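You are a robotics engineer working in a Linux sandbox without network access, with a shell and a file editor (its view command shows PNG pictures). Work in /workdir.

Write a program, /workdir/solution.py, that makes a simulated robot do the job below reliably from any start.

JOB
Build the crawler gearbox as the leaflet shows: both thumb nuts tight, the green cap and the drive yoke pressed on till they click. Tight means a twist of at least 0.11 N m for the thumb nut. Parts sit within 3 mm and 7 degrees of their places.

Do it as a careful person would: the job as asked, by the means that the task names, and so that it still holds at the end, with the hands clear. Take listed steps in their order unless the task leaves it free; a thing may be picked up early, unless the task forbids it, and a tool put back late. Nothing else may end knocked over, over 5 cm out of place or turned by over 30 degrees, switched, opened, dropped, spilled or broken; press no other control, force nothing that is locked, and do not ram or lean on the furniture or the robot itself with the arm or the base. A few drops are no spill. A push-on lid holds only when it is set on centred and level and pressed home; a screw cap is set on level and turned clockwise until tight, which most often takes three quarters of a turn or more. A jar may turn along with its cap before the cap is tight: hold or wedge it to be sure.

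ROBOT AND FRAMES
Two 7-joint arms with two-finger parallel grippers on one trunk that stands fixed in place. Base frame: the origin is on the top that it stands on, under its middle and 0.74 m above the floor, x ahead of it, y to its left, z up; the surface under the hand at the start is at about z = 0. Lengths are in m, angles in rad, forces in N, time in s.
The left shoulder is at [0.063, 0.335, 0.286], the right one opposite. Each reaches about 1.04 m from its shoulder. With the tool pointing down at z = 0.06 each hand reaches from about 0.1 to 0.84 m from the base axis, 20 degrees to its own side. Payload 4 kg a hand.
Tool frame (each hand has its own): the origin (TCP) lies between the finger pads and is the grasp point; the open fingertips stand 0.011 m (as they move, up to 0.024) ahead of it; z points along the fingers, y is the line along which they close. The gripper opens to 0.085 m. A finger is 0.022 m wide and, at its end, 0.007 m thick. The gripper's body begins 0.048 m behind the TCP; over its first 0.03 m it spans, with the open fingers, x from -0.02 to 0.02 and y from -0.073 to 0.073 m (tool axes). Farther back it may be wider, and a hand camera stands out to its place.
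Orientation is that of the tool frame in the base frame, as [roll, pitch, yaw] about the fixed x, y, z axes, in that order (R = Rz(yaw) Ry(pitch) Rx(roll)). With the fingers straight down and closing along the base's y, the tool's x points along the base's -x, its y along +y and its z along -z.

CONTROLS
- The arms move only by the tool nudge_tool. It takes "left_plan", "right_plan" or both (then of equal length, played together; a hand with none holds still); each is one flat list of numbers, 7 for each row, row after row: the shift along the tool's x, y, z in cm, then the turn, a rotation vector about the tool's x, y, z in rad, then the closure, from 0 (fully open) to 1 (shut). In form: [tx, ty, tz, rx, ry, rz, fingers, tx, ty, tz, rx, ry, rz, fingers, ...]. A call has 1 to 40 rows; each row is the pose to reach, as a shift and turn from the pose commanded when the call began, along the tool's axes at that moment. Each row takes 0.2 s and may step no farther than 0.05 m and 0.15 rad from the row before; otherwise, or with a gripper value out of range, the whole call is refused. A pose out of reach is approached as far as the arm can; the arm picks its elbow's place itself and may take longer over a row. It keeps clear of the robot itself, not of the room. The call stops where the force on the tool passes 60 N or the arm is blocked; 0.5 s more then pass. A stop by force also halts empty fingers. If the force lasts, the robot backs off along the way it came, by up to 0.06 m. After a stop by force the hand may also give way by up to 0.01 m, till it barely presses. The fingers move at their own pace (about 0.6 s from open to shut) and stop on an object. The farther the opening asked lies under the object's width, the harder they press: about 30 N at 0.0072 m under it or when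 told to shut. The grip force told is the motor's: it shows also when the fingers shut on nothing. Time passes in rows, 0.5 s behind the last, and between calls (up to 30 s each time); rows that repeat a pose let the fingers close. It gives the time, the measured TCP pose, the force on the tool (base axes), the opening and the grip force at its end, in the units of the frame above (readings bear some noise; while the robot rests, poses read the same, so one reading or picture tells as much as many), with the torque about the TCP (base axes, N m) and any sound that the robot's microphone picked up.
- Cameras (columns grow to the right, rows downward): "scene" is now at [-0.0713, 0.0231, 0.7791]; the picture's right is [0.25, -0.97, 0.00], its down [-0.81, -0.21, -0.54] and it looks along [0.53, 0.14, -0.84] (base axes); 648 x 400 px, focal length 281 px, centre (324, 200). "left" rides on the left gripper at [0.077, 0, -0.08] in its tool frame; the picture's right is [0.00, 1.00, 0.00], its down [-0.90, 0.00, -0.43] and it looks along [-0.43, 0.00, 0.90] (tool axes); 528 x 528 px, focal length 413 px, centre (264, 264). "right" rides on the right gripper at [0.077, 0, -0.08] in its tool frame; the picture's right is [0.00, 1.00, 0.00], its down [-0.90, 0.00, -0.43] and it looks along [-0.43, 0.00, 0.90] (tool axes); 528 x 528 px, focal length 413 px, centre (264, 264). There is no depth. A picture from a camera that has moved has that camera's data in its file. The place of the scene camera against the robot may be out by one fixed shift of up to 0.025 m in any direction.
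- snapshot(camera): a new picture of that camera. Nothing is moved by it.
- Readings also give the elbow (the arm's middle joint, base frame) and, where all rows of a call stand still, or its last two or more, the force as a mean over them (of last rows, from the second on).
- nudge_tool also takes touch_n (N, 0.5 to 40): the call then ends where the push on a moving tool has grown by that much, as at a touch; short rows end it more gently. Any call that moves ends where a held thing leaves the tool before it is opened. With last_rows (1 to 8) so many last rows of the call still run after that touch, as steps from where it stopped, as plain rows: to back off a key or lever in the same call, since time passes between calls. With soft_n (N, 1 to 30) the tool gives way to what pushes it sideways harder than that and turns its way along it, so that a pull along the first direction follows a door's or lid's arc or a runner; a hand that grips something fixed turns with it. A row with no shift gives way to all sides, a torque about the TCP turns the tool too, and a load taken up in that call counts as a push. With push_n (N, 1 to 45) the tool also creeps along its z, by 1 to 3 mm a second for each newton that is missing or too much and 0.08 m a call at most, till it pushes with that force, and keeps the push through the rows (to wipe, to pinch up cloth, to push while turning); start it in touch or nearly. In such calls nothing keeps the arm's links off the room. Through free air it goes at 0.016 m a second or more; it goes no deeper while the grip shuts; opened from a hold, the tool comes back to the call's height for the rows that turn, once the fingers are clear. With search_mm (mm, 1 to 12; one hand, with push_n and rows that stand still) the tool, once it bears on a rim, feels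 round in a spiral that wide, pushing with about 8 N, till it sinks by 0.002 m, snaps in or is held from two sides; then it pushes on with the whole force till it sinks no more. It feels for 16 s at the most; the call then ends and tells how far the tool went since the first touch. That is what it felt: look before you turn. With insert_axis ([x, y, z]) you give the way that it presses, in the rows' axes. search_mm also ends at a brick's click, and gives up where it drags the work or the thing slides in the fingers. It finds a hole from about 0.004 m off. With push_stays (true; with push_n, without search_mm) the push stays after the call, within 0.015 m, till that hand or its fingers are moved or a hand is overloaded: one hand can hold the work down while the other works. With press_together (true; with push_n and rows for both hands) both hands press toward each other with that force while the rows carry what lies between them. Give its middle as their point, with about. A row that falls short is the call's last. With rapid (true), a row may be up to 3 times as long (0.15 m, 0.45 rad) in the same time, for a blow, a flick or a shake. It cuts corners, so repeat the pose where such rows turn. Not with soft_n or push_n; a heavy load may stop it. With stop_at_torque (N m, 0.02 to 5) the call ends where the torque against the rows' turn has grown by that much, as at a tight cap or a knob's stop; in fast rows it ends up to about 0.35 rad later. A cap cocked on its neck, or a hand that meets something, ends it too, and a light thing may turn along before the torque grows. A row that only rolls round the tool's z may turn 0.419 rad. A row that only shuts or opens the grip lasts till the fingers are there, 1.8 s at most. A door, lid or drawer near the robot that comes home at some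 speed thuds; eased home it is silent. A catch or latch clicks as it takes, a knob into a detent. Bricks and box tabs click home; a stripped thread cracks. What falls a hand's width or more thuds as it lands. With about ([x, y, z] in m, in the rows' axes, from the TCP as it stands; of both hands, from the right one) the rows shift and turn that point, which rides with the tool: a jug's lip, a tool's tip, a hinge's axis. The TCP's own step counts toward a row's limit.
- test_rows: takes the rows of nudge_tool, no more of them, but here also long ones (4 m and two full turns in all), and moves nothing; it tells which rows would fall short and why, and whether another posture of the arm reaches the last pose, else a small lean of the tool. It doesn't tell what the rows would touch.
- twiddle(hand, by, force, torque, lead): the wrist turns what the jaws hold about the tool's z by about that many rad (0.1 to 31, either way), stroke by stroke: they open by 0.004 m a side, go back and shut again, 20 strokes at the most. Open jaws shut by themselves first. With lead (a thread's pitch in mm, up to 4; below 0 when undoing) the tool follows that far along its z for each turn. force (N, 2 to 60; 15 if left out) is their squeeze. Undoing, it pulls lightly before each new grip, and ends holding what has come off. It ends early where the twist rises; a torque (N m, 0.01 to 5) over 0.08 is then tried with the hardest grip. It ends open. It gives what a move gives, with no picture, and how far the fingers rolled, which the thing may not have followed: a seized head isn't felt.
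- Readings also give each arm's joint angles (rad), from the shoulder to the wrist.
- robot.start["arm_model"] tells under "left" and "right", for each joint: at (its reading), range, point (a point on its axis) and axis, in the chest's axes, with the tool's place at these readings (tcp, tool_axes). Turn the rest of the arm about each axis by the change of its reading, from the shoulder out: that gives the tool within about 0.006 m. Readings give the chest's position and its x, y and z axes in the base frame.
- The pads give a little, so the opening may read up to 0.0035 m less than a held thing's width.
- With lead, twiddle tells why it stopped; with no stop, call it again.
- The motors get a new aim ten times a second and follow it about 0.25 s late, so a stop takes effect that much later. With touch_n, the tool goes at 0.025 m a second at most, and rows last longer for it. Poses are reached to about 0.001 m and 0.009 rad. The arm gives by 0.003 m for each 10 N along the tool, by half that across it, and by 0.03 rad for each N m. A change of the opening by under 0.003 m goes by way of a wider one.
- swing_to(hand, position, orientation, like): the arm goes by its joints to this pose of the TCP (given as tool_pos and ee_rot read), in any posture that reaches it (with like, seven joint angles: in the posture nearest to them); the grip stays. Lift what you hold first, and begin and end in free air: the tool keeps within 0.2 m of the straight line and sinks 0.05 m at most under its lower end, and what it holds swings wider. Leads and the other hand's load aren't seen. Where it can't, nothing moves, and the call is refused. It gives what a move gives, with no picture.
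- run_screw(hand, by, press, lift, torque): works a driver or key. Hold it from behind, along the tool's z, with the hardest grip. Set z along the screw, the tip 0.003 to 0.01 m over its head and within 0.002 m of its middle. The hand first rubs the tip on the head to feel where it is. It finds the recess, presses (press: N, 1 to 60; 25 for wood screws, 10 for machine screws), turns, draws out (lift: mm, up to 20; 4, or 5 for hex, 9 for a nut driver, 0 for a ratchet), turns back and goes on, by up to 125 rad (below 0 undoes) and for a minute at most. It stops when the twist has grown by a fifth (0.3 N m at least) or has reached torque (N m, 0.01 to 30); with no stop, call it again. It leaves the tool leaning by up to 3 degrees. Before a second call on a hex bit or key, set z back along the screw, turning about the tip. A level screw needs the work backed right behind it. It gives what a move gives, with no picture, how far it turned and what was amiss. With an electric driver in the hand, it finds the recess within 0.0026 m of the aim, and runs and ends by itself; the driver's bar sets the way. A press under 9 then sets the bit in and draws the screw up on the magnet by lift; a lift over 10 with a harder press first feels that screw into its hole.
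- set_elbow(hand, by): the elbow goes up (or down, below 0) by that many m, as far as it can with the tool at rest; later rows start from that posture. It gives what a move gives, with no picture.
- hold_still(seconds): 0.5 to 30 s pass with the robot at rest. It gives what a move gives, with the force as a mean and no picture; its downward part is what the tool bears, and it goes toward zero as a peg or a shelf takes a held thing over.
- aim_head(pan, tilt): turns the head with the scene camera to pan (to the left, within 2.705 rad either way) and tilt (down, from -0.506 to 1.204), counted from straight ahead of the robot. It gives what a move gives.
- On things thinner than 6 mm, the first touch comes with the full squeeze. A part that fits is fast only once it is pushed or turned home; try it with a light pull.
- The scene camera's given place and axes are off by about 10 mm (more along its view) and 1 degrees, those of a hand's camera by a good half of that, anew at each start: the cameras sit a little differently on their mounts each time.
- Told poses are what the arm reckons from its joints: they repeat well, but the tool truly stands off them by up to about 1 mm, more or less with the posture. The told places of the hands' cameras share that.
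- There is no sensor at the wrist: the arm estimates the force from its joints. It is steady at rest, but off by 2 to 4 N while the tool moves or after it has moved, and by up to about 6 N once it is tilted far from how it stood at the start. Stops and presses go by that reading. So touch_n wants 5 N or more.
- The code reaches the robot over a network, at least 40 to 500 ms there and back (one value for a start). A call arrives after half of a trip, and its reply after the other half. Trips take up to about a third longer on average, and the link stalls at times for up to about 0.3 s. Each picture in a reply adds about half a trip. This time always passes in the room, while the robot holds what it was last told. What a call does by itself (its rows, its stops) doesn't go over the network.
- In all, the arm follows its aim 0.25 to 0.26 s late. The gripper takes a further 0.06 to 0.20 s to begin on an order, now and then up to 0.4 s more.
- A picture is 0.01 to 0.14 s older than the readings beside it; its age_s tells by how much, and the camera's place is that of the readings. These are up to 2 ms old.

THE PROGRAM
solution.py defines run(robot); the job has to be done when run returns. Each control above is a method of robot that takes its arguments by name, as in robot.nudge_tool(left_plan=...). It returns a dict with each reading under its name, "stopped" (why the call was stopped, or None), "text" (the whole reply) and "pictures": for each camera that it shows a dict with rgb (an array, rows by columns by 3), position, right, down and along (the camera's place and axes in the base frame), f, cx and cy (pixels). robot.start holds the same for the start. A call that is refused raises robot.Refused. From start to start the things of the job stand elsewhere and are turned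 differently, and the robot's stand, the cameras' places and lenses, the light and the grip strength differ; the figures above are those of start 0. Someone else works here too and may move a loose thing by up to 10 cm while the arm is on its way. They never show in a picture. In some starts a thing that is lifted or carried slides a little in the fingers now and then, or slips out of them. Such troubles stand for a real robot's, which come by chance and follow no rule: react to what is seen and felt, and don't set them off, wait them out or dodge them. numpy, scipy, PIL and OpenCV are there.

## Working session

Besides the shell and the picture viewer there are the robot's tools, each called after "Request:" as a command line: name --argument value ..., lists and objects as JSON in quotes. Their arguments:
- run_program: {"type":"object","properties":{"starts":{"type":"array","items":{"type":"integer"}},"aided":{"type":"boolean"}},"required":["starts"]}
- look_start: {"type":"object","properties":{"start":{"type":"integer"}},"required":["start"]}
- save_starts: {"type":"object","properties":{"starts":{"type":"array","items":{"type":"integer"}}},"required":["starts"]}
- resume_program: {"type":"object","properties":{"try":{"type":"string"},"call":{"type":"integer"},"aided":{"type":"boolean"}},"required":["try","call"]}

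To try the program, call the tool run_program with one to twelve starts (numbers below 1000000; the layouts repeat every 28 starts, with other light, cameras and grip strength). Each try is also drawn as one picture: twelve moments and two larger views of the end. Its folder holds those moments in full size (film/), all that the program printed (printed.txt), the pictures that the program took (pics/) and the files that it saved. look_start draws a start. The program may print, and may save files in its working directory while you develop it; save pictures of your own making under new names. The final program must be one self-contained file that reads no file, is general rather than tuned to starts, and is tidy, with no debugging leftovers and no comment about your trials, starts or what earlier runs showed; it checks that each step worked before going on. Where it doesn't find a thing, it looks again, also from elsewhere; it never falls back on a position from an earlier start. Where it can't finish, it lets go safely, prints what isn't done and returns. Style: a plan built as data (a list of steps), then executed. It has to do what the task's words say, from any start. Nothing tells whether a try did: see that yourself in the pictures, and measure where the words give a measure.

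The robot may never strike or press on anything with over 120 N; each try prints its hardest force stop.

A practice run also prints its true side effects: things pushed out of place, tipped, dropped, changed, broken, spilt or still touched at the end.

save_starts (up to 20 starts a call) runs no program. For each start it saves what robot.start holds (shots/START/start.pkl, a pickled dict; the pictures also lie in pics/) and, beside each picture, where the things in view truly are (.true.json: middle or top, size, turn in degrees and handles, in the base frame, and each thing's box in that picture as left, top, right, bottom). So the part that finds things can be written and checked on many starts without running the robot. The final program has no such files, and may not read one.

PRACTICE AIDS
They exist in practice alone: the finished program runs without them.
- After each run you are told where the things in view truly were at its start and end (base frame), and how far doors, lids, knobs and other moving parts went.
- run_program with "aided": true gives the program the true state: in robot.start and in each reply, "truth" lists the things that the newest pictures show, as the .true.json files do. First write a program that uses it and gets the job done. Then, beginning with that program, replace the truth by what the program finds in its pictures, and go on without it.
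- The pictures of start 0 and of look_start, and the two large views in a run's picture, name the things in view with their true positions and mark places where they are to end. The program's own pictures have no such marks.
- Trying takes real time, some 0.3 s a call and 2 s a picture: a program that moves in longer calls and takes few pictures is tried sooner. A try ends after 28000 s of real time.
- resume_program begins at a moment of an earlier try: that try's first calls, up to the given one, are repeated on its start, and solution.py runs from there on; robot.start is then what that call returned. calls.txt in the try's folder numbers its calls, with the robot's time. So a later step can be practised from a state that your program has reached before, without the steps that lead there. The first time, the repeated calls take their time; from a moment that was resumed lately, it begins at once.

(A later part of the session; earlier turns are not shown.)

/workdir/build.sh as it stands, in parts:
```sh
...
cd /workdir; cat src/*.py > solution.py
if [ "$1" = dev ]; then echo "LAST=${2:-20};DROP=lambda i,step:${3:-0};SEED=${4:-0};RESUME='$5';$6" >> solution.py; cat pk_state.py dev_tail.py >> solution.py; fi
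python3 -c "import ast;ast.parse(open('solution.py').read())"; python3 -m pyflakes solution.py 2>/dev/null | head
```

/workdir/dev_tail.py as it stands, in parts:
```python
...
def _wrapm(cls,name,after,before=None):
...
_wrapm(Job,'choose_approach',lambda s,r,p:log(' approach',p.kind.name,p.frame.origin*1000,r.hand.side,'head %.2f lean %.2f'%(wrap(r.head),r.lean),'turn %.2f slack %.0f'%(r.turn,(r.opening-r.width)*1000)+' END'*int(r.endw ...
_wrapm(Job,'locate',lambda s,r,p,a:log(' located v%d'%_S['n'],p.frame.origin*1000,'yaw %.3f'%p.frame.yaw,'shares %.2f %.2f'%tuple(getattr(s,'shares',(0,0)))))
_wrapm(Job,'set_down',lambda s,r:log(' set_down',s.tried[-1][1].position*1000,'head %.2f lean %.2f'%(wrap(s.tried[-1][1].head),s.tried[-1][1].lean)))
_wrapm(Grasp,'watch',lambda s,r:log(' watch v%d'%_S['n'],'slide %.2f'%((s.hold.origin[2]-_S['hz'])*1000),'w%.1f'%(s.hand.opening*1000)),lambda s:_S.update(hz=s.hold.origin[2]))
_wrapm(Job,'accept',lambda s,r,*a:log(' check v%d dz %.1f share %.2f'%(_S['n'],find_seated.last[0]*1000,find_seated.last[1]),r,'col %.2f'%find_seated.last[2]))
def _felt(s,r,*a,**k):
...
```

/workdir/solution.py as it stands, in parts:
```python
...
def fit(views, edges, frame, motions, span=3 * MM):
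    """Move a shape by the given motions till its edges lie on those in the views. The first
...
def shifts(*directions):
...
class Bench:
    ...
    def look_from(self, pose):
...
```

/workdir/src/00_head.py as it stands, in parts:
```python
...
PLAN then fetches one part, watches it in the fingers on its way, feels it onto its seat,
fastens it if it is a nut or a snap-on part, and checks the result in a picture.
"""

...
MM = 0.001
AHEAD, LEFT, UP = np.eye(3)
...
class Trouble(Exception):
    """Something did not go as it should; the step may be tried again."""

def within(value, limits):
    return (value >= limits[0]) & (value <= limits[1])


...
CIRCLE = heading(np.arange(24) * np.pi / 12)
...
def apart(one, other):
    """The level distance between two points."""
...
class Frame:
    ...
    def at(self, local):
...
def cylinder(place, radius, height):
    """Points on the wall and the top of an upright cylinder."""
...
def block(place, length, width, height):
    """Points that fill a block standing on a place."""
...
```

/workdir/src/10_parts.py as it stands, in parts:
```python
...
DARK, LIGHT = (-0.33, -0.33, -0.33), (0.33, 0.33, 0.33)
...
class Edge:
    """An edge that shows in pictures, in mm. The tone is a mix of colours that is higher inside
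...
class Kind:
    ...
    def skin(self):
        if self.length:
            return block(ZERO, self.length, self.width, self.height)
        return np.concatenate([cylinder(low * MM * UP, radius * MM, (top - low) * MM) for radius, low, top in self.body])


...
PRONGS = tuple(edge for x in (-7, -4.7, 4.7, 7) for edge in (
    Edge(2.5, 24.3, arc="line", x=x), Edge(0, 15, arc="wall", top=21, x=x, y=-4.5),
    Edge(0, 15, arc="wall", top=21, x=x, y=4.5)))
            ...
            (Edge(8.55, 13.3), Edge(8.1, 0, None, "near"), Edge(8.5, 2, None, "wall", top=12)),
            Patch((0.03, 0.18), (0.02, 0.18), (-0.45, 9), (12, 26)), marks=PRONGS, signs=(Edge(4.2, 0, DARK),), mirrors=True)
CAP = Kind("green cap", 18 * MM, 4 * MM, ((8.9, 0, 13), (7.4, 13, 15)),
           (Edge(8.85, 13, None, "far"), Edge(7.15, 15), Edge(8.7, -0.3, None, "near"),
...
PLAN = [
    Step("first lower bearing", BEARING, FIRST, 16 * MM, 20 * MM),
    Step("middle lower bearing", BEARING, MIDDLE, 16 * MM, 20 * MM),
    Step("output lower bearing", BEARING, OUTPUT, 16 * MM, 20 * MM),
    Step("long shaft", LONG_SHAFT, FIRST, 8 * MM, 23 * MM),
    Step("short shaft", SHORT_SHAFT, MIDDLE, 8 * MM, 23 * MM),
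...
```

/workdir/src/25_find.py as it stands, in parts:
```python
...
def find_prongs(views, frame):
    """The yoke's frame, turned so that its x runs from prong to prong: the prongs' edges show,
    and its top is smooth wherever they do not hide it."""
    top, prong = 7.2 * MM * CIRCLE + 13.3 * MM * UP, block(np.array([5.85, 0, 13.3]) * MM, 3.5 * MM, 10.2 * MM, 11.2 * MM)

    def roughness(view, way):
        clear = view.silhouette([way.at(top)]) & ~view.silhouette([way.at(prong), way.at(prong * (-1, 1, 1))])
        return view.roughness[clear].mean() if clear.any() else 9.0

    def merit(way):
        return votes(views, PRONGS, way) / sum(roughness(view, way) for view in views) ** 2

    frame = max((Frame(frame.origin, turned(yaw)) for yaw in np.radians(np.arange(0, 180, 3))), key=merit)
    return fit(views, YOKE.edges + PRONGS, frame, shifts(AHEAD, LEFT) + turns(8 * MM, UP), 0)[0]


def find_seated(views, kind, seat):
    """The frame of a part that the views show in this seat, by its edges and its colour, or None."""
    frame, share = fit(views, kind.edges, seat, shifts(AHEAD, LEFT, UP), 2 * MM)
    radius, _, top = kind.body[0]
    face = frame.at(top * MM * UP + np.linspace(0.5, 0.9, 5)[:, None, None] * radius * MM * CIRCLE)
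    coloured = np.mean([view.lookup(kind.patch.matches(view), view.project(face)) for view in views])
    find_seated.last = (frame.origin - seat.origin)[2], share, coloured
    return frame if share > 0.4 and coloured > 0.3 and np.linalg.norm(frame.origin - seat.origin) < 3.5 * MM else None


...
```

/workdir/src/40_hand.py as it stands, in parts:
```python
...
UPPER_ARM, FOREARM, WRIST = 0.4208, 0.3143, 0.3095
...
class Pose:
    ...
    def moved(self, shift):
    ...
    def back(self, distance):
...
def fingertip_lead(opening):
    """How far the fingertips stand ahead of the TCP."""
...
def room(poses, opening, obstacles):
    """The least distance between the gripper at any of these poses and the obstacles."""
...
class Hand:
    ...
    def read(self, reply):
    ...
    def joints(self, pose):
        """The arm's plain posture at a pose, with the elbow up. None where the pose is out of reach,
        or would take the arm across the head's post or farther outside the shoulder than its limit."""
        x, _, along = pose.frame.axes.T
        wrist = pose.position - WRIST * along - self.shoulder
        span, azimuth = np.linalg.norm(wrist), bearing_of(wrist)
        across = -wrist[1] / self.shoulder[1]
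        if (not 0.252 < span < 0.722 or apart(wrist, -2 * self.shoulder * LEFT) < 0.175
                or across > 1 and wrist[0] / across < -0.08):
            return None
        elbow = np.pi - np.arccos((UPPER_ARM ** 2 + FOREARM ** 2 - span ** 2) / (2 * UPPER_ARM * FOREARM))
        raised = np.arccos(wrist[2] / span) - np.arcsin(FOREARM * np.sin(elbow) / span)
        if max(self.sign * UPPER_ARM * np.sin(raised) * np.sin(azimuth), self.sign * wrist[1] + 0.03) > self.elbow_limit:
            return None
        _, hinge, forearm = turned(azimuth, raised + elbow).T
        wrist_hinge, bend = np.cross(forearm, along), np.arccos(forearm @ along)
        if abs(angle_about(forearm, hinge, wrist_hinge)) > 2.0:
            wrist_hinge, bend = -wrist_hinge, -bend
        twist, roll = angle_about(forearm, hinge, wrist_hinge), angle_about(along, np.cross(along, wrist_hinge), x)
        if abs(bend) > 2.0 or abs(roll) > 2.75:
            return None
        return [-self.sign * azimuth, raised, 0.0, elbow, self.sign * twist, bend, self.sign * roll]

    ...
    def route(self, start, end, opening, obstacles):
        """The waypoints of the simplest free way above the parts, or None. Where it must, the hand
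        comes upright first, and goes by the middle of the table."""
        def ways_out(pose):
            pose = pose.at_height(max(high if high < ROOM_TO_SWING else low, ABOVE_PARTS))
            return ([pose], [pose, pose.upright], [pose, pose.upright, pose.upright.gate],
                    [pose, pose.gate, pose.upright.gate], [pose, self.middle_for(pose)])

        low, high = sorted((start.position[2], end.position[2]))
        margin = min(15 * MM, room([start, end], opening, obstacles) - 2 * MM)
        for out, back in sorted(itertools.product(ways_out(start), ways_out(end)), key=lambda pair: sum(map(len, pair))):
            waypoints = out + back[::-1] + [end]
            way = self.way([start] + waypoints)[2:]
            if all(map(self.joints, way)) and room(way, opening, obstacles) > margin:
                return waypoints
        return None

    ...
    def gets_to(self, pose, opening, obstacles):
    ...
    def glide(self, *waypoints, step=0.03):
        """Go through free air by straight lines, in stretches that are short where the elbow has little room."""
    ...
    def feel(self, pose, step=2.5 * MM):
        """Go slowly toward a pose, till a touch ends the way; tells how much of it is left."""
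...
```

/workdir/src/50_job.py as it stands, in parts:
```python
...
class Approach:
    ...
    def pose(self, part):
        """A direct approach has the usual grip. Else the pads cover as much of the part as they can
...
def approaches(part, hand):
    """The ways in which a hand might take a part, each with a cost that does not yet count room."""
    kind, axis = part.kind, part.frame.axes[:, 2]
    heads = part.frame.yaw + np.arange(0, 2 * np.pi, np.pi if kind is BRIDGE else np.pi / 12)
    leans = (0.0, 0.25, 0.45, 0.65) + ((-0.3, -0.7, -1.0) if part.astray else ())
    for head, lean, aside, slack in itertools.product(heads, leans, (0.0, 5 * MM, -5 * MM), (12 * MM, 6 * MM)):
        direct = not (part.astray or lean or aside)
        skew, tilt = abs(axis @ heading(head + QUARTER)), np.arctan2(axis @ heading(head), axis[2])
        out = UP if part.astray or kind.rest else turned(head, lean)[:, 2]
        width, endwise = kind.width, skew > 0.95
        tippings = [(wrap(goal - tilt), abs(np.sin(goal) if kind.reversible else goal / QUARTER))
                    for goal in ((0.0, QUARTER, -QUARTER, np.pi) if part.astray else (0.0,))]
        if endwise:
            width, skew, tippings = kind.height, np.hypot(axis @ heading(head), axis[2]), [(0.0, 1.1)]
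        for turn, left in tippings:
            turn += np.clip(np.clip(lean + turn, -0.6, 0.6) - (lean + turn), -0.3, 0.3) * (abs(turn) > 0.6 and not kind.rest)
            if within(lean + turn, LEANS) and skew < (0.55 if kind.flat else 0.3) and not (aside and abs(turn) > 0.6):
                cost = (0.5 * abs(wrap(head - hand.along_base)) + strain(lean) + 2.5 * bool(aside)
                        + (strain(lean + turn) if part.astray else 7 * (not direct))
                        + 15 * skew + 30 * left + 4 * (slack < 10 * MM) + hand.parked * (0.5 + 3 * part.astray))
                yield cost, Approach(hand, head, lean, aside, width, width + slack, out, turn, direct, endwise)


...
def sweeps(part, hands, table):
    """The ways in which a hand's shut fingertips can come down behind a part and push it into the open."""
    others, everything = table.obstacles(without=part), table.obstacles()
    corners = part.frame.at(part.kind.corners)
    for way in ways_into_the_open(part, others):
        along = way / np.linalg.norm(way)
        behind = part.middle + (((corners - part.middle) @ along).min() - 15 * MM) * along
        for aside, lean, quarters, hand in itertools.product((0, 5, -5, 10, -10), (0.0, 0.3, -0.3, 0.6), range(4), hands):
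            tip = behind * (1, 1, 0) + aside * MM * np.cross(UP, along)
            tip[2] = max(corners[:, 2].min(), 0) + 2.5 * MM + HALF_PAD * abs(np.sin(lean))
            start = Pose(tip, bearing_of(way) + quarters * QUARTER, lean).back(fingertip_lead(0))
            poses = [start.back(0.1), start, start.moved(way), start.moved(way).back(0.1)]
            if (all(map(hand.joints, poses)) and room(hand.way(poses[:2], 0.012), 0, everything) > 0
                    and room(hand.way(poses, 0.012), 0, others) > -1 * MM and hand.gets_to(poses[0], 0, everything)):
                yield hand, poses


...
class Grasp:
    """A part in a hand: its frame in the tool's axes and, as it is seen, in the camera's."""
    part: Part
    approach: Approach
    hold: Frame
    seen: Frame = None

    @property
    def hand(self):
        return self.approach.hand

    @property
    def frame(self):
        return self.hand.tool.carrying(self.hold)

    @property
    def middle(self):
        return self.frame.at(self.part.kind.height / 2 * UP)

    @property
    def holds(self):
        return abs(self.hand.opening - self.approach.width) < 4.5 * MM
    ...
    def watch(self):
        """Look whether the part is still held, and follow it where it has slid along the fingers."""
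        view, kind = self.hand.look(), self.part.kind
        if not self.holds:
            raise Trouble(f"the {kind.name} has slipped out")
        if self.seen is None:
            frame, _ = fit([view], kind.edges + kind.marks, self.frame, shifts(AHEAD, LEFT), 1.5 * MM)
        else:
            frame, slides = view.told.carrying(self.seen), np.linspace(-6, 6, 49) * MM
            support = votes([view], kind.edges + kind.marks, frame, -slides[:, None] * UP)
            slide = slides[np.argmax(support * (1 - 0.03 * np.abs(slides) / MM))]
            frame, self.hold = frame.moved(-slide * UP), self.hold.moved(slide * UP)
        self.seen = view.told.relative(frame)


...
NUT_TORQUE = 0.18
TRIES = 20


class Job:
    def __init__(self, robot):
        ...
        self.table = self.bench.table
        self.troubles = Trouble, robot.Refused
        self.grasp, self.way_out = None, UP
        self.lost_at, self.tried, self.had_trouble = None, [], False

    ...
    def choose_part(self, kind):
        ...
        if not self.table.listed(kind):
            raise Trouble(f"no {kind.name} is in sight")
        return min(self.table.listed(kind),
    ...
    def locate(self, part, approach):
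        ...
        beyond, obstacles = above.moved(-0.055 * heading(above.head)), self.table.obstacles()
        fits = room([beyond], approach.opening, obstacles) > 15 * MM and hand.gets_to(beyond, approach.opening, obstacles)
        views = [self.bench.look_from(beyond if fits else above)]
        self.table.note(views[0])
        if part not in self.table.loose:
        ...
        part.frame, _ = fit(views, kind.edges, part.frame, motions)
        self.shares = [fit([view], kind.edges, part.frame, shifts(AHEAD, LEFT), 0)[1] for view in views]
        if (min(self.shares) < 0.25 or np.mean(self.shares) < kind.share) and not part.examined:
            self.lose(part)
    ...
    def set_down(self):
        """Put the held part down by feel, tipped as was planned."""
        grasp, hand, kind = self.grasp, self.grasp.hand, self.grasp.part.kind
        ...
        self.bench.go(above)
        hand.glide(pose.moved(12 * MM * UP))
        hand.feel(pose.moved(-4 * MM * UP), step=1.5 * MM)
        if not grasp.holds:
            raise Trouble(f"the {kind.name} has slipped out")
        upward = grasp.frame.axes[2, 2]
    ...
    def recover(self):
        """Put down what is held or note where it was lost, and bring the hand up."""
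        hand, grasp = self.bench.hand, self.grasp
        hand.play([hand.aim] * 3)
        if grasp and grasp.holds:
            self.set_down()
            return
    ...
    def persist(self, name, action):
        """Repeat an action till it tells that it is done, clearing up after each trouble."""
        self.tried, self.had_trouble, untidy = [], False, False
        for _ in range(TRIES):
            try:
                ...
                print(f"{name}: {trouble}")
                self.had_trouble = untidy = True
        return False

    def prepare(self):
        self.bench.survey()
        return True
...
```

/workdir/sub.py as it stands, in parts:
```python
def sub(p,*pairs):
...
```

```bash
cd /workdir && python3 - <<'E'
from sub import sub
sub('25_find.py','''    find_seated.last = (frame.origin - seat.origin)[2], share, coloured
''','',
'''    top, prong = 7.2 * MM * CIRCLE + 13.3 * MM * UP, block(np.array([5.85, 0, 13.3]) * MM, 3.5 * MM, 10.2 * MM, 11.2 * MM)
''','''    top = 7.2 * MM * CIRCLE + 13.3 * MM * UP
    prong = block(np.array([5.85, 0, 13.3]) * MM, 3.5 * MM, 10.2 * MM, 11.2 * MM)
''')
sub('10_parts.py','''        return np.concatenate([cylinder(low * MM * UP, radius * MM, (top - low) * MM) for radius, low, top in self.body])
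''','''        discs = np.array(self.body) * MM
        return np.concatenate([cylinder(low * UP, radius, top - low) for radius, low, top in discs])
''',
'''(12, 26)), marks=PRONGS, signs=(Edge(4.2, 0, DARK),), mirrors=True)''','''(12, 26)),
            marks=PRONGS, signs=(Edge(4.2, 0, DARK),), mirrors=True)''')
sub('50_job.py','''        self.shares = [fit([view], kind.edges, part.frame, shifts(AHEAD, LEFT), 0)[1] for view in views]
        if (min(self.shares) < 0.25 or np.mean(self.shares) < kind.share) and not part.examined:''',
'''        shares = [fit([view], kind.edges, part.frame, shifts(AHEAD, LEFT), 0)[1] for view in views]
        if (min(shares) < 0.25 or np.mean(shares) < kind.share) and not part.examined:''',
'''TRIES = 20
''','''TRIES, SEARCHES = 20, 3
''',
'''        self.troubles = Trouble, robot.Refused
''','''        self.troubles = Trouble, robot.Refused, *UNREADABLE
''',
'''raise Trouble(f"no {kind.name} is in sight")''','''raise Missing(f"no {kind.name} is in sight")''',
'''        hand.glide(pose.moved(12 * MM * UP))
        hand.feel(pose.moved(-4 * MM * UP), step=1.5 * MM)
        if not grasp.holds:
''','''        hand.glide(pose.moved((12 if grasp.holds else 28) * MM * UP))
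        hand.feel(pose.moved(-4 * MM * UP), step=1.5 * MM)
        if not hand.grips:
''',
'''        """Put the held part down by feel, tipped as was planned."""''',
'''        """Put the held part down by feel, tipped as was planned. One that has shifted may hang lower."""''',
'''        """Put down what is held or note where it was lost, and bring the hand up."""''',
'''        """Put down what is held or note where it was lost, and bring the hand up. Fingers that
        meet another width hold the part askew; down among the pins, they may have shut on one."""''',
'''        if grasp and grasp.holds:
            self.set_down()''','''        aloft = hand.pose.position[2] - fingertip_lead(0) > max(step.mouth for step in PLAN) + 2 * MM
        if grasp and hand.grips and (grasp.holds or aloft):
            self.set_down()''',
'''        self.tried, self.had_trouble, untidy = [], False, False
        for _ in range(TRIES):''','''        self.tried, self.had_trouble, untidy, searches = [], False, False, 0
        for _ in range(TRIES):''',
'''                self.had_trouble = untidy = True
''','''                self.had_trouble = untidy = True
                searches += isinstance(trouble, Missing)
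                if searches == SEARCHES:
                    break
''',
'''            raise Trouble(f"the {kind.name} has slipped out")
        if self.seen is None:''','''            raise Trouble(f"the {kind.name} has slipped")
        if self.seen is None:''',
'''    """The ways in which a hand might take a part, each with a cost that does not yet count room."""''',
'''    """The ways in which a hand might take a part, each with a cost that does not yet count room.
    A part may be tipped a little short of its goal, as it falls the rest of the way by itself."""''',
'''            turn += np.clip(np.clip(lean + turn, -0.6, 0.6) - (lean + turn), -0.3, 0.3) * (abs(turn) > 0.6 and not kind.rest)
''','''            if abs(turn) > 0.6 and not kind.rest:
                turn += np.clip(np.clip(lean + turn, -0.6, 0.6) - (lean + turn), -0.3, 0.3)
''',
'''        for aside, lean, quarters, hand in itertools.product((0, 5, -5, 10, -10), (0.0, 0.3, -0.3, 0.6), range(4), hands):
''','''        for aside, lean, quarters, hand in choices:
''',
'''    corners = part.frame.at(part.kind.corners)
    for way in ways_into''','''    corners = part.frame.at(part.kind.corners)
    choices = list(itertools.product((0, 5, -5, 10, -10), (0.0, 0.3, -0.3, 0.6), range(4), hands))
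    for way in ways_into''',
'''        fits = room([beyond], approach.opening, obstacles) > 15 * MM and hand.gets_to(beyond, approach.opening, obstacles)
        views = [self.bench.look_from(beyond if fits else above)]
''','''        roomy = room([beyond], approach.opening, obstacles) > 15 * MM
        views = [self.bench.look_from(beyond if roomy and hand.gets_to(beyond, approach.opening, obstacles) else above)]
''',
)
sub('00_head.py','''

def within(value, limits):''','''

class Missing(Trouble):
    """A part was searched for all over the table and not found."""


UNREADABLE = ValueError, IndexError, ZeroDivisionError, cv2.error  # what the sums on a poor picture may raise


def within(value, limits):''',
'''fastens it if it is a nut or a snap-on part, and checks the result in a picture.
''','''fastens it if it is a nut or a snap-on part, and checks the result in two pictures. A part that
has slipped out or was moved is searched for, set upright again where need be, and taken anew.
''')
sub('40_hand.py','''    @property
    def along_base(self):''','''    @property
    def grips(self):
        """Whether the fingers are told to shut and something keeps them apart."""
        return self.closure == 1 and self.opening > 3 * MM

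    @property
    def along_base(self):''',
'''        if max(self.sign * UPPER_ARM * np.sin(raised) * np.sin(azimuth), self.sign * wrist[1] + 0.03) > self.elbow_limit:
''','''        elbow_out = self.sign * UPPER_ARM * np.sin(raised) * np.sin(azimuth)
        if max(elbow_out, self.sign * wrist[1] + 0.03) > self.elbow_limit:
''',
'''        for out, back in sorted(itertools.product(ways_out(start), ways_out(end)), key=lambda pair: sum(map(len, pair))):
            waypoints = out + back[::-1] + [end]
''','''        options = [out + back[::-1] + [end] for out in ways_out(start) for back in ways_out(end)]
        for waypoints in sorted(options, key=len):
''')
s=open('dev_tail.py').read()
s=s.replace("""_wrapm(Job,'accept',""","""_fs=find_seated
def find_seated(views,kind,seat):
    F,sh=fit(views,kind.edges,seat,shifts(AHEAD,LEFT,UP),2*MM);r=_fs(views,kind,seat);find_seated.last=((F.origin-seat.origin)[2],sh,float(r is not None));return r
_wrapm(Job,'accept',""").replace("""'shares %.2f %.2f'%tuple(getattr(s,'shares',(0,0)))""","""'shares 1 1'""")
open('dev_tail.py','w').write(s)
E
./build.sh dev 20 && python3 -W ignore mock.py | cut -c1-150 | head -30; ./build.sh; python3 lint.py solution.py; grep -n "#" solution.py | grep -v "# ---" ; wc solution.py
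```

```text
trouble there is no room to take the short shaft
 approach bearing [119.6 -16.9  11. ] right head -0.05 lean 0.00 turn 0.00 slack 12 END aside5 call 1
   foot [-159.3  -12.5    7. ] left 0.0
 set_down [220.  119.8  31.3] head -0.05 lean 0.00
 prongs -4.08
 check v2 dz 0.1 share 0.67 False col 1.00
False
 approach drive yoke [227.6 -80.4  53.1] left head -1.73 lean 0.00 turn 0.00 slack 12 call 67
Pose(position=array([ 0.2, -0.1,  0.1]), head=np.float64(-1.728048622527993), lean=0.0)
Pose(position=array([ 0.2, -0.1,  0.1]), head=np.float64(-2.354821609755915), lean=np.float64(0.0)) -4.711016099948259 -1.5694234463584666
STEP 0 thumb nut call 79
 approach thumb nut [ 63.5 201.9   0. ] right head -0.52 lean 0.25 turn 0.00 slack 12 call 79
   foot [-237.8  -57.1   -4. ] left 0.0
 set_down [173.2 193.2  26.3] head -0.52 lean 0.25
 approach thumb nut [170. 195.   0.] right head 1.57 lean 0.00 turn 0.00 slack 12 call 111
  DROP thumb nut [188.  185.1  37.6]
 seek thumb nut [191.8 188.2  44.5] v2
 examined v7 [191.8 188.2  12. ] None
 examined v14 [288.2  96.8  12. ] None
 examined v17 [310.5 108.4  12. ] None
 examined v20 [309.7  85.   12. ] None
 examined v27 [390.1  47.3  12. ] None
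 examined v30 [363.9 199.6  22. ] None
 examined v33 [363.6 208.9  12. ] None
 examined v33 [632.7 -43.2  12. ] None
 examined v36 [306.5 122.9  12. ] None
 examined v39 [341.2 134.1  12. ] None
 examined v42 [307.5  64.7  12. ] None
 examined v45 [371.6  58.9  12. ] None
 examined v48 [332.3 -21.9  12. ] None
36:UNREADABLE = ValueError, IndexError, ZeroDivisionError, cv2.error  # what the sums on a poor picture may raise
133:# The parts and the plan
345:# Pictures
419:# Fitting a known shape to the edges in pictures
527:# Finding things from afar
722:# Finding a part that has fallen and lies anyhow
904:# What stands on the table
1016:# The hands
1322:# Looking over the table
1486:# Taking hold of a part
1642:# The job
1663:    # Fetching a part
1875:    # Building a part in
  2034  11883 100179 solution.py
```

Request:
run_program --starts '[26,27,112,113,114,115,116,117,118,119,120,121]'

```text
start 26: the program ran to its end; ended at 2490 s after 1435 calls; force stops 0; side effects: none; picture: runs/034_start26/film.png
truly, at the start (base frame, m): ball bearing middle [0.278, 0.133, 0.004], turned -149.0 degrees; ball bearing middle [0.385, 0.156, 0.004], turned -48.0 degrees; ball bearing middle [0.21, 0.187, 0.004], turned -89.0 degrees; ball bearing middle [0.282, 0.292, 0.004], turned 51.0 degrees; ball bearing middle [0.371, -0.227, 0.004], turned 143.0 degrees; ball bearing middle [0.373, 0.045, 0.004], turned 166.0 degrees; long shaft middle [0.426, -0.042, 0.039], turned -88.0 degrees; short shaft middle [0.428, -0.087, 0.029], turned -88.0 degrees; output shaft middle [0.424, 0.003, 0.034], turned -88.0 degrees; small gear middle [0.169, -0.126, 0.008], turned -52.0 degrees; idler gear middle [0.158, -0.318, 0.008], turned -163.0 degrees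; large gear middle [0.178, -0.001, 0.008], turned -176.0 degrees; spur gear middle [0.358, -0.301, 0.006], turned 152.0 degrees; bearing bridge middle [0.359, -0.083, 0.016], turned -90.0 degrees; spacer middle [0.199, 0.064, 0.012], turned 44.0 degrees; spacer middle [0.236, -0.239, 0.012], turned 100.0 degrees
truly, at the end (base frame, m): ball bearing middle [0.277, -0.085, 0.049], turned -89.0 degrees; ball bearing middle [0.277, -0.13, 0.049], turned 49.0 degrees; long shaft middle [0.277, -0.055, 0.041], turned -87.0 degrees; short shaft middle [0.277, -0.085, 0.031], turned -88.0 degrees; idler gear middle [0.277, -0.085, 0.031], turned -146.0 degrees; large gear middle [0.277, -0.13, 0.031], turned -176.0 degrees; spur gear middle [0.277, -0.055, 0.059], turned 151.0 degrees; bearing bridge middle [0.277, -0.093, 0.045], turned -90.0 degrees; thumb nut middle [0.277, -0.175, 0.054], turned -147.0 degrees; thumb nut middle [0.277, -0.01, 0.054], turned -19.0 degrees; retaining cap middle [0.277, -0.055, 0.073], turned -166.0 degrees; drive yoke middle [0.277, -0.13, 0.066], turned 91.0 degrees
idler gear: the idler gear is not seen clearly
drive yoke: the drive yoke is not seen clearly
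The gearbox is built.

start 27: the program ran to its end; ended at 2714 s after 1422 calls; force stops 0; side effects: none; picture: runs/034_start27/film.png
truly, at the start (base frame, m): ball bearing middle [0.233, 0.04, 0.004], turned -37.0 degrees; ball bearing middle [0.208, 0.136, 0.004], turned 92.0 degrees; ball bearing middle [0.15, 0.08, 0.004], turned -150.0 degrees; ball bearing middle [0.075, 0.125, 0.004], turned 110.0 degrees; ball bearing middle [0.21, 0.215, 0.004], turned -75.0 degrees; ball bearing middle [0.422, 0.102, 0.004], turned -16.0 degrees; long shaft middle [0.442, -0.092, 0.039], turned -83.0 degrees; short shaft middle [0.447, -0.136, 0.029], turned -83.0 degrees; output shaft middle [0.436, -0.047, 0.034], turned -83.0 degrees; small gear middle [0.33, -0.352, 0.008], turned -121.0 degrees; idler gear middle [0.053, -0.217, 0.008], turned 175.0 degrees; large gear middle [0.148, -0.065, 0.008], turned 126.0 degrees; spur gear middle [0.4, -0.267, 0.006], turned 129.0 degrees; bearing bridge middle [0.37, -0.058, 0.016], turned -91.0 degrees; spacer middle [0.439, -0.394, 0.012], turned 5.0 degrees; spacer middle [0.248, -0.238, 0.012], turned 132.0 degrees
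truly, at the end (base frame, m): ball bearing middle [0.277, -0.085, 0.049], turned 108.0 degrees; ball bearing middle [0.277, -0.13, 0.049], turned -75.0 degrees; short shaft middle [0.277, -0.085, 0.031], turned -83.0 degrees; idler gear middle [0.277, -0.085, 0.031], turned -164.0 degrees; large gear middle [0.277, -0.13, 0.031], turned 63.0 degrees; spur gear middle [0.278, -0.055, 0.059], turned 130.0 degrees; bearing bridge middle [0.277, -0.092, 0.045], turned -90.0 degrees; thumb nut middle [0.277, -0.01, 0.054], turned 46.0 degrees; thumb nut middle [0.277, -0.175, 0.054], turned 137.0 degrees; retaining cap middle [0.277, -0.055, 0.073], turned -36.0 degrees; drive yoke middle [0.277, -0.13, 0.066], turned -91.0 degrees
idler gear: the left hand did not get there: stopped in row 4 (left hand): the held thing left the tool; the commanded pose is now the measured one
idler gear: the fingers did not close on the idler gear
large gear: the left hand did not get there: stopped in row 3 (left hand): the held thing left the tool; the commanded pose is now the measured one
large gear: the left hand did not get there: stopped in row 3 (left hand): the held thing left the tool; the commanded pose is now the measured one
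The gearbox is built.

start 112: the program ran to its end; ended at 2514 s after 1469 calls; force stops 0; side effects: none; picture: runs/034_start112/film.png
truly, at the start (base frame, m): ball bearing middle [0.065, 0.235, 0.004], turned 177.0 degrees; ball bearing middle [0.158, 0.016, 0.004], turned 118.0 degrees; ball bearing middle [0.451, 0.368, 0.004], turned -44.0 degrees; ball bearing middle [0.351, 0.322, 0.004], turned 58.0 degrees; ball bearing middle [0.147, 0.118, 0.004], turned 103.0 degrees; ball bearing middle [0.097, 0.169, 0.004], turned 50.0 degrees; long shaft middle [0.422, 0.029, 0.039], turned -91.0 degrees; short shaft middle [0.422, -0.016, 0.029], turned -91.0 degrees; output shaft middle [0.423, 0.074, 0.034], turned -91.0 degrees; small gear middle [0.151, -0.043, 0.008], turned -12.0 degrees; idler gear middle [0.143, -0.196, 0.008], turned -34.0 degrees; large gear middle [0.243, 0.188, 0.008], turned -24.0 degrees; spur gear middle [0.378, -0.191, 0.006], turned -86.0 degrees; bearing bridge middle [0.356, 0.012, 0.016], turned -89.0 degrees; spacer middle [0.388, -0.286, 0.012], turned 9.0 degrees; spacer middle [0.472, -0.302, 0.012], turned -131.0 degrees
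truly, at the end (base frame, m): large gear middle [0.277, -0.03, 0.031], turned -21.0 degrees; spur gear middle [0.277, 0.046, 0.059], turned -85.0 degrees; bearing bridge middle [0.277, 0.008, 0.045], turned -90.0 degrees; thumb nut middle [0.277, -0.075, 0.054], turned 26.0 degrees; thumb nut middle [0.277, 0.09, 0.054], turned 179.0 degrees; retaining cap middle [0.277, 0.046, 0.073], turned 3.0 degrees; drive yoke middle [0.277, -0.03, 0.066], turned 91.0 degrees
first lower bearing: the fingers did not close on the bearing
green cap: the left hand did not get there: stopped in row 8 (left hand): the held thing left the tool; the commanded pose is now the measured one
The gearbox is built.

start 113: the program ran to its end; ended at 2448 s after 1430 calls; force stops 0; side effects: none; picture: runs/034_start113/film.png
truly, at the start (base frame, m): ball bearing middle [0.102, 0.069, 0.004], turned -18.0 degrees; ball bearing middle [0.444, 0.304, 0.004], turned 80.0 degrees; ball bearing middle [0.305, 0.321, 0.004], turned -2.0 degrees; ball bearing middle [0.177, 0.24, 0.004], turned 127.0 degrees; ball bearing middle [0.112, 0.135, 0.004], turned 148.0 degrees; ball bearing middle [0.186, 0.145, 0.004], turned -47.0 degrees; long shaft middle [0.432, 0.185, 0.039], turned -90.0 degrees; short shaft middle [0.432, 0.14, 0.029], turned -90.0 degrees; output shaft middle [0.432, 0.23, 0.034], turned -90.0 degrees; small gear middle [0.36, 0.268, 0.008], turned 147.0 degrees; idler gear middle [0.136, -0.209, 0.008], turned -70.0 degrees; large gear middle [0.097, -0.001, 0.008], turned 119.0 degrees; spur gear middle [0.379, -0.064, 0.006], turned 45.0 degrees; bearing bridge middle [0.371, 0.093, 0.016], turned -90.0 degrees; spacer middle [0.458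, 0.062, 0.012], turned -129.0 degrees; spacer middle [0.374, 0.345, 0.012], turned -121.0 degrees
truly, at the end (base frame, m): ball bearing middle [0.277, 0.07, 0.049], turned 79.0 degrees; ball bearing middle [0.277, 0.116, 0.049], turned -18.0 degrees; short shaft middle [0.277, 0.115, 0.031], turned -90.0 degrees; idler gear middle [0.277, 0.115, 0.031], turned -69.0 degrees; large gear middle [0.277, 0.07, 0.031], turned 161.0 degrees; spur gear middle [0.277, 0.145, 0.059], turned 44.0 degrees; bearing bridge middle [0.277, 0.108, 0.045], turned -90.0 degrees; thumb nut middle [0.277, 0.19, 0.054], turned 24.0 degrees; thumb nut middle [0.277, 0.025, 0.054], turned -123.0 degrees; retaining cap middle [0.277, 0.145, 0.073], turned -73.0 degrees; drive yoke middle [0.277, 0.07, 0.066], turned -89.0 degrees
first lower bearing: the right hand did not get there: stopped in row 6 (right hand): the held thing left the tool; the commanded pose is now the measured one
output lower bearing: the right hand did not get there: stopped in row 2 (right hand): the held thing left the tool; the commanded pose is now the measured one
large gear: the left hand did not get there: stopped in row 3 (left hand): the held thing left the tool; the commanded pose is now the measured one
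The gearbox is built.

start 114: the program ran to its end; ended at 2863 s after 1406 calls; force stops 0; side effects: none; picture: runs/034_start114/film.png
truly, at the start (base frame, m): ball bearing middle [0.377, -0.102, 0.004], turned -147.0 degrees; ball bearing middle [0.134, 0.025, 0.004], turned 87.0 degrees; ball bearing middle [0.062, 0.145, 0.004], turned 92.0 degrees; ball bearing middle [0.255, 0.14, 0.004], turned 77.0 degrees; ball bearing middle [0.348, 0.258, 0.004], turned 98.0 degrees; ball bearing middle [0.149, 0.074, 0.004], turned 5.0 degrees; long shaft middle [0.382, 0.035, 0.039], turned -90.0 degrees; short shaft middle [0.382, -0.01, 0.029], turned -90.0 degrees; output shaft middle [0.382, 0.08, 0.034], turned -90.0 degrees; small gear middle [0.153, -0.092, 0.008], turned -172.0 degrees; idler gear middle [0.217, -0.285, 0.008], turned -136.0 degrees; large gear middle [0.049, -0.224, 0.008], turned 10.0 degrees; spur gear middle [0.314, -0.272, 0.006], turned -32.0 degrees; bearing bridge middle [0.311, -0.081, 0.016], turned -89.0 degrees; spacer middle [0.047, -0.071, 0.012], turned 117.0 degrees; spacer middle [0.106, -0.092, 0.012], turned 77.0 degrees
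truly, at the end (base frame, m): ball bearing middle [0.227, -0.035, 0.049], turned 92.0 degrees; ball bearing middle [0.227, -0.08, 0.049], turned 100.0 degrees; short shaft middle [0.227, -0.035, 0.031], turned -81.0 degrees; idler gear middle [0.227, -0.035, 0.031], turned -136.0 degrees; large gear middle [0.227, -0.08, 0.031], turned 9.0 degrees; spur gear middle [0.227, -0.005, 0.059], turned -32.0 degrees; bearing bridge middle [0.227, -0.042, 0.045], turned -90.0 degrees; thumb nut middle [0.227, -0.125, 0.054], turned -50.0 degrees; thumb nut middle [0.227, 0.04, 0.054], turned -177.0 degrees; retaining cap middle [0.227, -0.005, 0.073], turned -163.0 degrees; drive yoke middle [0.227, -0.08, 0.066], turned 90.0 degrees
output lower bearing: the fingers did not close on the bearing
drive yoke: the drive yoke is not seen clearly
The gearbox is built.

start 115: the program ran to its end; ended at 1995 s after 1157 calls; force stops 0; side effects: none; picture: runs/034_start115/film.png
truly, at the start (base frame, m): ball bearing middle [0.053, 0.178, 0.004], turned -64.0 degrees; ball bearing middle [0.175, 0.28, 0.004], turned 0.0 degrees; ball bearing middle [-0.004, 0.085, 0.004], turned 22.0 degrees; ball bearing middle [0.382, -0.019, 0.004], turned 75.0 degrees; ball bearing middle [0.201, 0.196, 0.004], turned -139.0 degrees; ball bearing middle [0.131, 0.019, 0.004], turned 5.0 degrees; long shaft middle [0.38, 0.136, 0.039], turned -99.0 degrees; short shaft middle [0.373, 0.091, 0.029], turned -99.0 degrees; output shaft middle [0.386, 0.18, 0.034], turned -99.0 degrees; small gear middle [0.151, -0.052, 0.008], turned 93.0 degrees; idler gear middle [0.383, -0.249, 0.008], turned 26.0 degrees; large gear middle [0.246, -0.184, 0.008], turned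 20.0 degrees; spur gear middle [0.058, -0.083, 0.006], turned -8.0 degrees; bearing bridge middle [0.316, -0.05, 0.016], turned -91.0 degrees; spacer middle [0.41, -0.094, 0.012], turned 91.0 degrees; spacer middle [0.412, -0.188, 0.012], turned 165.0 degrees
truly, at the end (base frame, m): ball bearing middle [0.227, 0.015, 0.049], turned -64.0 degrees; ball bearing middle [0.227, -0.03, 0.049], turned 0.0 degrees; short shaft middle [0.227, 0.015, 0.031], turned -98.0 degrees; idler gear middle [0.227, 0.015, 0.031], turned 26.0 degrees; large gear middle [0.227, -0.03, 0.031], turned 19.0 degrees; spur gear middle [0.227, 0.045, 0.059], turned -8.0 degrees; bearing bridge middle [0.227, 0.008, 0.045], turned -90.0 degrees; thumb nut middle [0.227, -0.075, 0.054], turned -9.0 degrees; thumb nut middle [0.227, 0.09, 0.054], turned 105.0 degrees; retaining cap middle [0.227, 0.045, 0.073], turned 103.0 degrees; drive yoke middle [0.227, -0.03, 0.066], turned 92.0 degrees
The gearbox is built.

start 116: the program ran to its end; ended at 2258 s after 1348 calls; force stops 0; side effects: none; picture: runs/034_start116/film.png
truly, at the start (base frame, m): ball bearing middle [0.073, -0.056, 0.004], turned -107.0 degrees; ball bearing middle [0.226, 0.278, 0.004], turned 74.0 degrees; ball bearing middle [0.142, 0.011, 0.004], turned 167.0 degrees; ball bearing middle [0.31, 0.171, 0.004], turned 180.0 degrees; ball bearing middle [0.337, 0.316, 0.004], turned -136.0 degrees; ball bearing middle [0.197, 0.23, 0.004], turned 106.0 degrees; long shaft middle [0.375, 0.069, 0.039], turned -86.0 degrees; short shaft middle [0.378, 0.024, 0.029], turned -86.0 degrees; output shaft middle [0.372, 0.114, 0.034], turned -86.0 degrees; small gear middle [0.115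, -0.038, 0.008], turned -179.0 degrees; idler gear middle [0.341, -0.111, 0.008], turned -40.0 degrees; large gear middle [0.113, 0.116, 0.008], turned 163.0 degrees; spur gear middle [0.084, -0.223, 0.006], turned -156.0 degrees; bearing bridge middle [0.31, 0.053, 0.016], turned -90.0 degrees; spacer middle [0.382, 0.192, 0.012], turned -35.0 degrees; spacer middle [0.28, -0.103, 0.012], turned -79.0 degrees
truly, at the end (base frame, m): ball bearing middle [0.227, 0.065, 0.049], turned 28.0 degrees; ball bearing middle [0.227, 0.02, 0.049], turned -137.0 degrees; short shaft middle [0.227, 0.065, 0.031], turned -85.0 degrees; idler gear middle [0.227, 0.065, 0.031], turned -40.0 degrees; large gear middle [0.227, 0.02, 0.031], turned 163.0 degrees; spur gear middle [0.227, 0.095, 0.059], turned -156.0 degrees; bearing bridge middle [0.227, 0.058, 0.045], turned -90.0 degrees; thumb nut middle [0.227, -0.025, 0.054], turned -48.0 degrees; thumb nut middle [0.227, 0.14, 0.054], turned 55.0 degrees; retaining cap middle [0.227, 0.095, 0.073], turned -29.0 degrees; drive yoke middle [0.227, 0.02, 0.066], turned 91.0 degrees
output lower bearing: the fingers did not close on the bearing
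The gearbox is built.

start 117: the program ran to its end; ended at 2368 s after 1300 calls; force stops 0; side effects: none; picture: runs/034_start117/film.png
truly, at the start (base frame, m): ball bearing middle [0.265, 0.057, 0.004], turned 49.0 degrees; ball bearing middle [0.389, 0.059, 0.004], turned 73.0 degrees; ball bearing middle [0.295, 0.19, 0.004], turned 63.0 degrees; ball bearing middle [0.159, -0.066, 0.004], turned 148.0 degrees; ball bearing middle [0.125, 0.132, 0.004], turned 70.0 degrees; ball bearing middle [0.181, 0.296, 0.004], turned -99.0 degrees; long shaft middle [0.468, 0.005, 0.039], turned -88.0 degrees; short shaft middle [0.469, -0.04, 0.029], turned -88.0 degrees; output shaft middle [0.467, 0.05, 0.034], turned -88.0 degrees; small gear middle [0.348, -0.222, 0.008], turned -136.0 degrees; idler gear middle [0.438, -0.369, 0.008], turned 107.0 degrees; large gear middle [0.176, -0.262, 0.008], turned 164.0 degrees; spur gear middle [0.431, -0.246, 0.006], turned 161.0 degrees; bearing bridge middle [0.398, -0.071, 0.016], turned -96.0 degrees; spacer middle [0.268, -0.366, 0.012], turned -40.0 degrees; thumb nut middle [0.423, 0.159, 0.009], turned -140.0 degrees
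truly, at the end (base frame, m): ball bearing middle [0.277, -0.085, 0.049], turned 63.0 degrees; ball bearing middle [0.277, -0.13, 0.049], turned -101.0 degrees; short shaft middle [0.277, -0.085, 0.031], turned -88.0 degrees; idler gear middle [0.277, -0.085, 0.031], turned 107.0 degrees; large gear middle [0.277, -0.13, 0.031], turned 164.0 degrees; spur gear middle [0.278, -0.056, 0.059], turned 162.0 degrees; bearing bridge middle [0.277, -0.093, 0.045], turned -90.0 degrees; thumb nut middle [0.277, -0.175, 0.054], turned -163.0 degrees; thumb nut middle [0.277, -0.01, 0.054], turned 72.0 degrees; retaining cap middle [0.278, -0.056, 0.073], turned 153.0 degrees; drive yoke middle [0.277, -0.13, 0.066], turned -90.0 degrees
output lower bearing: the left hand did not get there: stopped in row 5 (left hand): the held thing left the tool; the commanded pose is now the measured one
The gearbox is built.

start 118: the program ran to its end; ended at 2063 s after 1172 calls; force stops 0; side effects: none; picture: runs/034_start118/film.png
truly, at the start (base frame, m): ball bearing middle [0.272, 0.139, 0.004], turned -84.0 degrees; ball bearing middle [0.244, 0.361, 0.004], turned 149.0 degrees; ball bearing middle [0.349, 0.221, 0.004], turned -27.0 degrees; ball bearing middle [0.366, 0.14, 0.004], turned -69.0 degrees; ball bearing middle [0.155, 0.006, 0.004], turned -88.0 degrees; ball bearing middle [0.146, 0.105, 0.004], turned -175.0 degrees; long shaft middle [0.4, -0.015, 0.039], turned -96.0 degrees; short shaft middle [0.395, -0.06, 0.029], turned -96.0 degrees; output shaft middle [0.405, 0.029, 0.034], turned -96.0 degrees; small gear middle [0.44, -0.297, 0.008], turned -63.0 degrees; idler gear middle [0.364, -0.264, 0.008], turned 32.0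 degrees; large gear middle [0.406, -0.18, 0.008], turned -157.0 degrees; spur gear middle [0.271, -0.243, 0.006], turned -156.0 degrees; bearing bridge middle [0.329, -0.071, 0.016], turned -86.0 degrees; spacer middle [0.302, 0.207, 0.012], turned -138.0 degrees; spacer middle [0.158, -0.239, 0.012], turned -131.0 degrees
truly, at the end (base frame, m): ball bearing middle [0.227, -0.08, 0.049], turned 149.0 degrees; ball bearing middle [0.227, -0.035, 0.049], turned -26.0 degrees; short shaft middle [0.227, -0.035, 0.031], turned -96.0 degrees; idler gear middle [0.227, -0.035, 0.031], turned 32.0 degrees; large gear middle [0.227, -0.08, 0.031], turned -97.0 degrees; spur gear middle [0.227, -0.005, 0.059], turned -156.0 degrees; bearing bridge middle [0.227, -0.042, 0.045], turned -90.0 degrees; thumb nut middle [0.227, -0.125, 0.054], turned -61.0 degrees; thumb nut middle [0.227, 0.04, 0.054], turned -125.0 degrees; retaining cap middle [0.227, -0.005, 0.073], turned -112.0 degrees; drive yoke middle [0.227, -0.08, 0.066], turned 90.0 degrees
The gearbox is built.

start 119: the program ran to its end; ended at 2052 s after 1201 calls; force stops 0; side effects: none; picture: runs/034_start119/film.png
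truly, at the start (base frame, m): ball bearing middle [0.205, 0.17, 0.004], turned 87.0 degrees; ball bearing middle [0.115, 0.07, 0.004], turned 52.0 degrees; ball bearing middle [0.121, -0.014, 0.004], turned -168.0 degrees; ball bearing middle [0.32, 0.117, 0.004], turned -56.0 degrees; ball bearing middle [0.186, 0.279, 0.004], turned 21.0 degrees; ball bearing middle [0.439, -0.056, 0.004], turned -159.0 degrees; long shaft middle [0.384, 0.033, 0.039], turned -93.0 degrees; short shaft middle [0.382, -0.012, 0.029], turned -93.0 degrees; output shaft middle [0.387, 0.078, 0.034], turned -93.0 degrees; small gear middle [0.166, -0.226, 0.008], turned 40.0 degrees; idler gear middle [0.379, -0.081, 0.008], turned -89.0 degrees; large gear middle [0.123, -0.1, 0.008], turned 159.0 degrees; spur gear middle [0.271, -0.243, 0.006], turned 171.0 degrees; bearing bridge middle [0.316, -0.082, 0.016], turned -93.0 degrees; spacer middle [0.426, 0.157, 0.012], turned -26.0 degrees; spacer middle [0.036, -0.123, 0.012], turned -63.0 degrees
truly, at the end (base frame, m): ball bearing middle [0.227, -0.035, 0.049], turned 85.0 degrees; ball bearing middle [0.227, -0.08, 0.049], turned 20.0 degrees; long shaft middle [0.227, -0.005, 0.041], turned -92.0 degrees; short shaft middle [0.227, -0.035, 0.031], turned -93.0 degrees; idler gear middle [0.227, -0.035, 0.031], turned -134.0 degrees; large gear middle [0.227, -0.08, 0.031], turned 159.0 degrees; spur gear middle [0.227, -0.005, 0.059], turned 171.0 degrees; bearing bridge middle [0.227, -0.043, 0.045], turned -90.0 degrees; thumb nut middle [0.227, 0.04, 0.054], turned 146.0 degrees; thumb nut middle [0.227, -0.125, 0.054], turned -108.0 degrees; retaining cap middle [0.227, -0.005, 0.073], turned 33.0 degrees; drive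 yoke middle [0.227, -0.08, 0.066], turned -89.0 degrees
first lower bearing: the bearing is not seen clearly
The gearbox is built.

start 120: the program ran to its end; ended at 2759 s after 1427 calls; force stops 0; side effects: none; picture: runs/034_start120/film.png
truly, at the start (base frame, m): ball bearing middle [0.173, 0.039, 0.004], turned 21.0 degrees; ball bearing middle [0.272, 0.345, 0.004], turned 13.0 degrees; ball bearing middle [0.356, 0.169, 0.004], turned 30.0 degrees; ball bearing middle [0.426, 0.192, 0.004], turned -52.0 degrees; ball bearing middle [0.316, 0.26, 0.004], turned 26.0 degrees; ball bearing middle [0.428, 0.315, 0.004], turned 130.0 degrees; long shaft middle [0.464, 0.079, 0.039], turned -93.0 degrees; short shaft middle [0.462, 0.034, 0.029], turned -93.0 degrees; output shaft middle [0.466, 0.124, 0.034], turned -93.0 degrees; small gear middle [0.162, -0.013, 0.008], turned -78.0 degrees; idler gear middle [0.37, -0.239, 0.008], turned 64.0 degrees; large gear middle [0.191, -0.34, 0.008], turned 177.0 degrees; spur gear middle [0.499, -0.281, 0.006], turned 57.0 degrees; bearing bridge middle [0.383, 0.012, 0.016], turned -77.0 degrees; spacer middle [0.47, -0.112, 0.012], turned -19.0 degrees; spacer middle [0.427, 0.247, 0.012], turned 65.0 degrees
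truly, at the end (base frame, m): ball bearing middle [0.277, 0.015, 0.049], turned 13.0 degrees; ball bearing middle [0.278, 0.045, 0.049], turned 26.0 degrees; ball bearing middle [0.277, -0.03, 0.049], turned 131.0 degrees; long shaft middle [0.277, 0.045, 0.041], turned -93.0 degrees; short shaft middle [0.277, 0.015, 0.031], turned -98.0 degrees; output shaft middle [0.277, -0.03, 0.036], turned -93.0 degrees; idler gear middle [0.277, 0.015, 0.031], turned 64.0 degrees; large gear middle [0.277, -0.03, 0.031], turned 176.0 degrees; spur gear middle [0.278, 0.046, 0.059], turned 43.0 degrees; bearing bridge middle [0.277, 0.008, 0.045], turned -90.0 degrees; thumb nut middle [0.277, -0.075, 0.054], turned 82.0 degrees; thumb nut middle [0.277, 0.09, 0.054], turned 39.0 degrees; retaining cap middle [0.277, 0.046, 0.073], turned -68.0 degrees; drive yoke middle [0.277, -0.03, 0.066], turned -92.0 degrees
drive yoke: the drive yoke is not seen clearly
drive yoke: the drive yoke is not seen clearly
The gearbox is built.

start 121: the program ran to its end; ended at 2261 s after 1292 calls; force stops 0; side effects: none; picture: runs/034_start121/film.png
truly, at the start (base frame, m): ball bearing middle [0.209, -0.19, 0.004], turned 34.0 degrees; ball bearing middle [0.134, 0.029, 0.004], turned 50.0 degrees; ball bearing middle [0.414, -0.173, 0.004], turned -92.0 degrees; ball bearing middle [0.361, 0.182, 0.004], turned 29.0 degrees; ball bearing middle [0.436, 0.104, 0.004], turned 6.0 degrees; ball bearing middle [0.129, 0.142, 0.004], turned 63.0 degrees; long shaft middle [0.375, 0.035, 0.039], turned -92.0 degrees; short shaft middle [0.373, -0.01, 0.029], turned -92.0 degrees; output shaft middle [0.377, 0.08, 0.034], turned -92.0 degrees; small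 gear middle [0.147, -0.189, 0.008], turned 158.0 degrees; idler gear middle [0.422, -0.086, 0.008], turned -54.0 degrees; large gear middle [0.282, -0.233, 0.008], turned -143.0 degrees; spur gear middle [0.193, -0.33, 0.006], turned -74.0 degrees; bearing bridge middle [0.307, -0.042, 0.016], turned -92.0 degrees; spacer middle [0.494, -0.242, 0.012], turned 75.0 degrees; spacer middle [0.34, -0.165, 0.012], turned -86.0 degrees
truly, at the end (base frame, m): ball bearing middle [0.227, -0.035, 0.049], turned 28.0 degrees; ball bearing middle [0.227, -0.08, 0.049], turned 7.0 degrees; short shaft middle [0.227, -0.035, 0.031], turned -92.0 degrees; idler gear middle [0.227, -0.035, 0.031], turned -9.0 degrees; large gear middle [0.227, -0.08, 0.031], turned -143.0 degrees; spur gear middle [0.227, -0.005, 0.059], turned -73.0 degrees; bearing bridge middle [0.227, -0.042, 0.045], turned -90.0 degrees; thumb nut middle [0.227, -0.125, 0.054], turned 81.0 degrees; thumb nut middle [0.227, 0.04, 0.054], turned 82.0 degrees; retaining cap middle [0.227, -0.005, 0.073], turned -31.0 degrees; drive yoke middle [0.227, -0.08, 0.066], turned 91.0 degrees
small gear: the small gear is not seen clearly
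second spacer: the spacer is not where it was
The gearbox is built.
```

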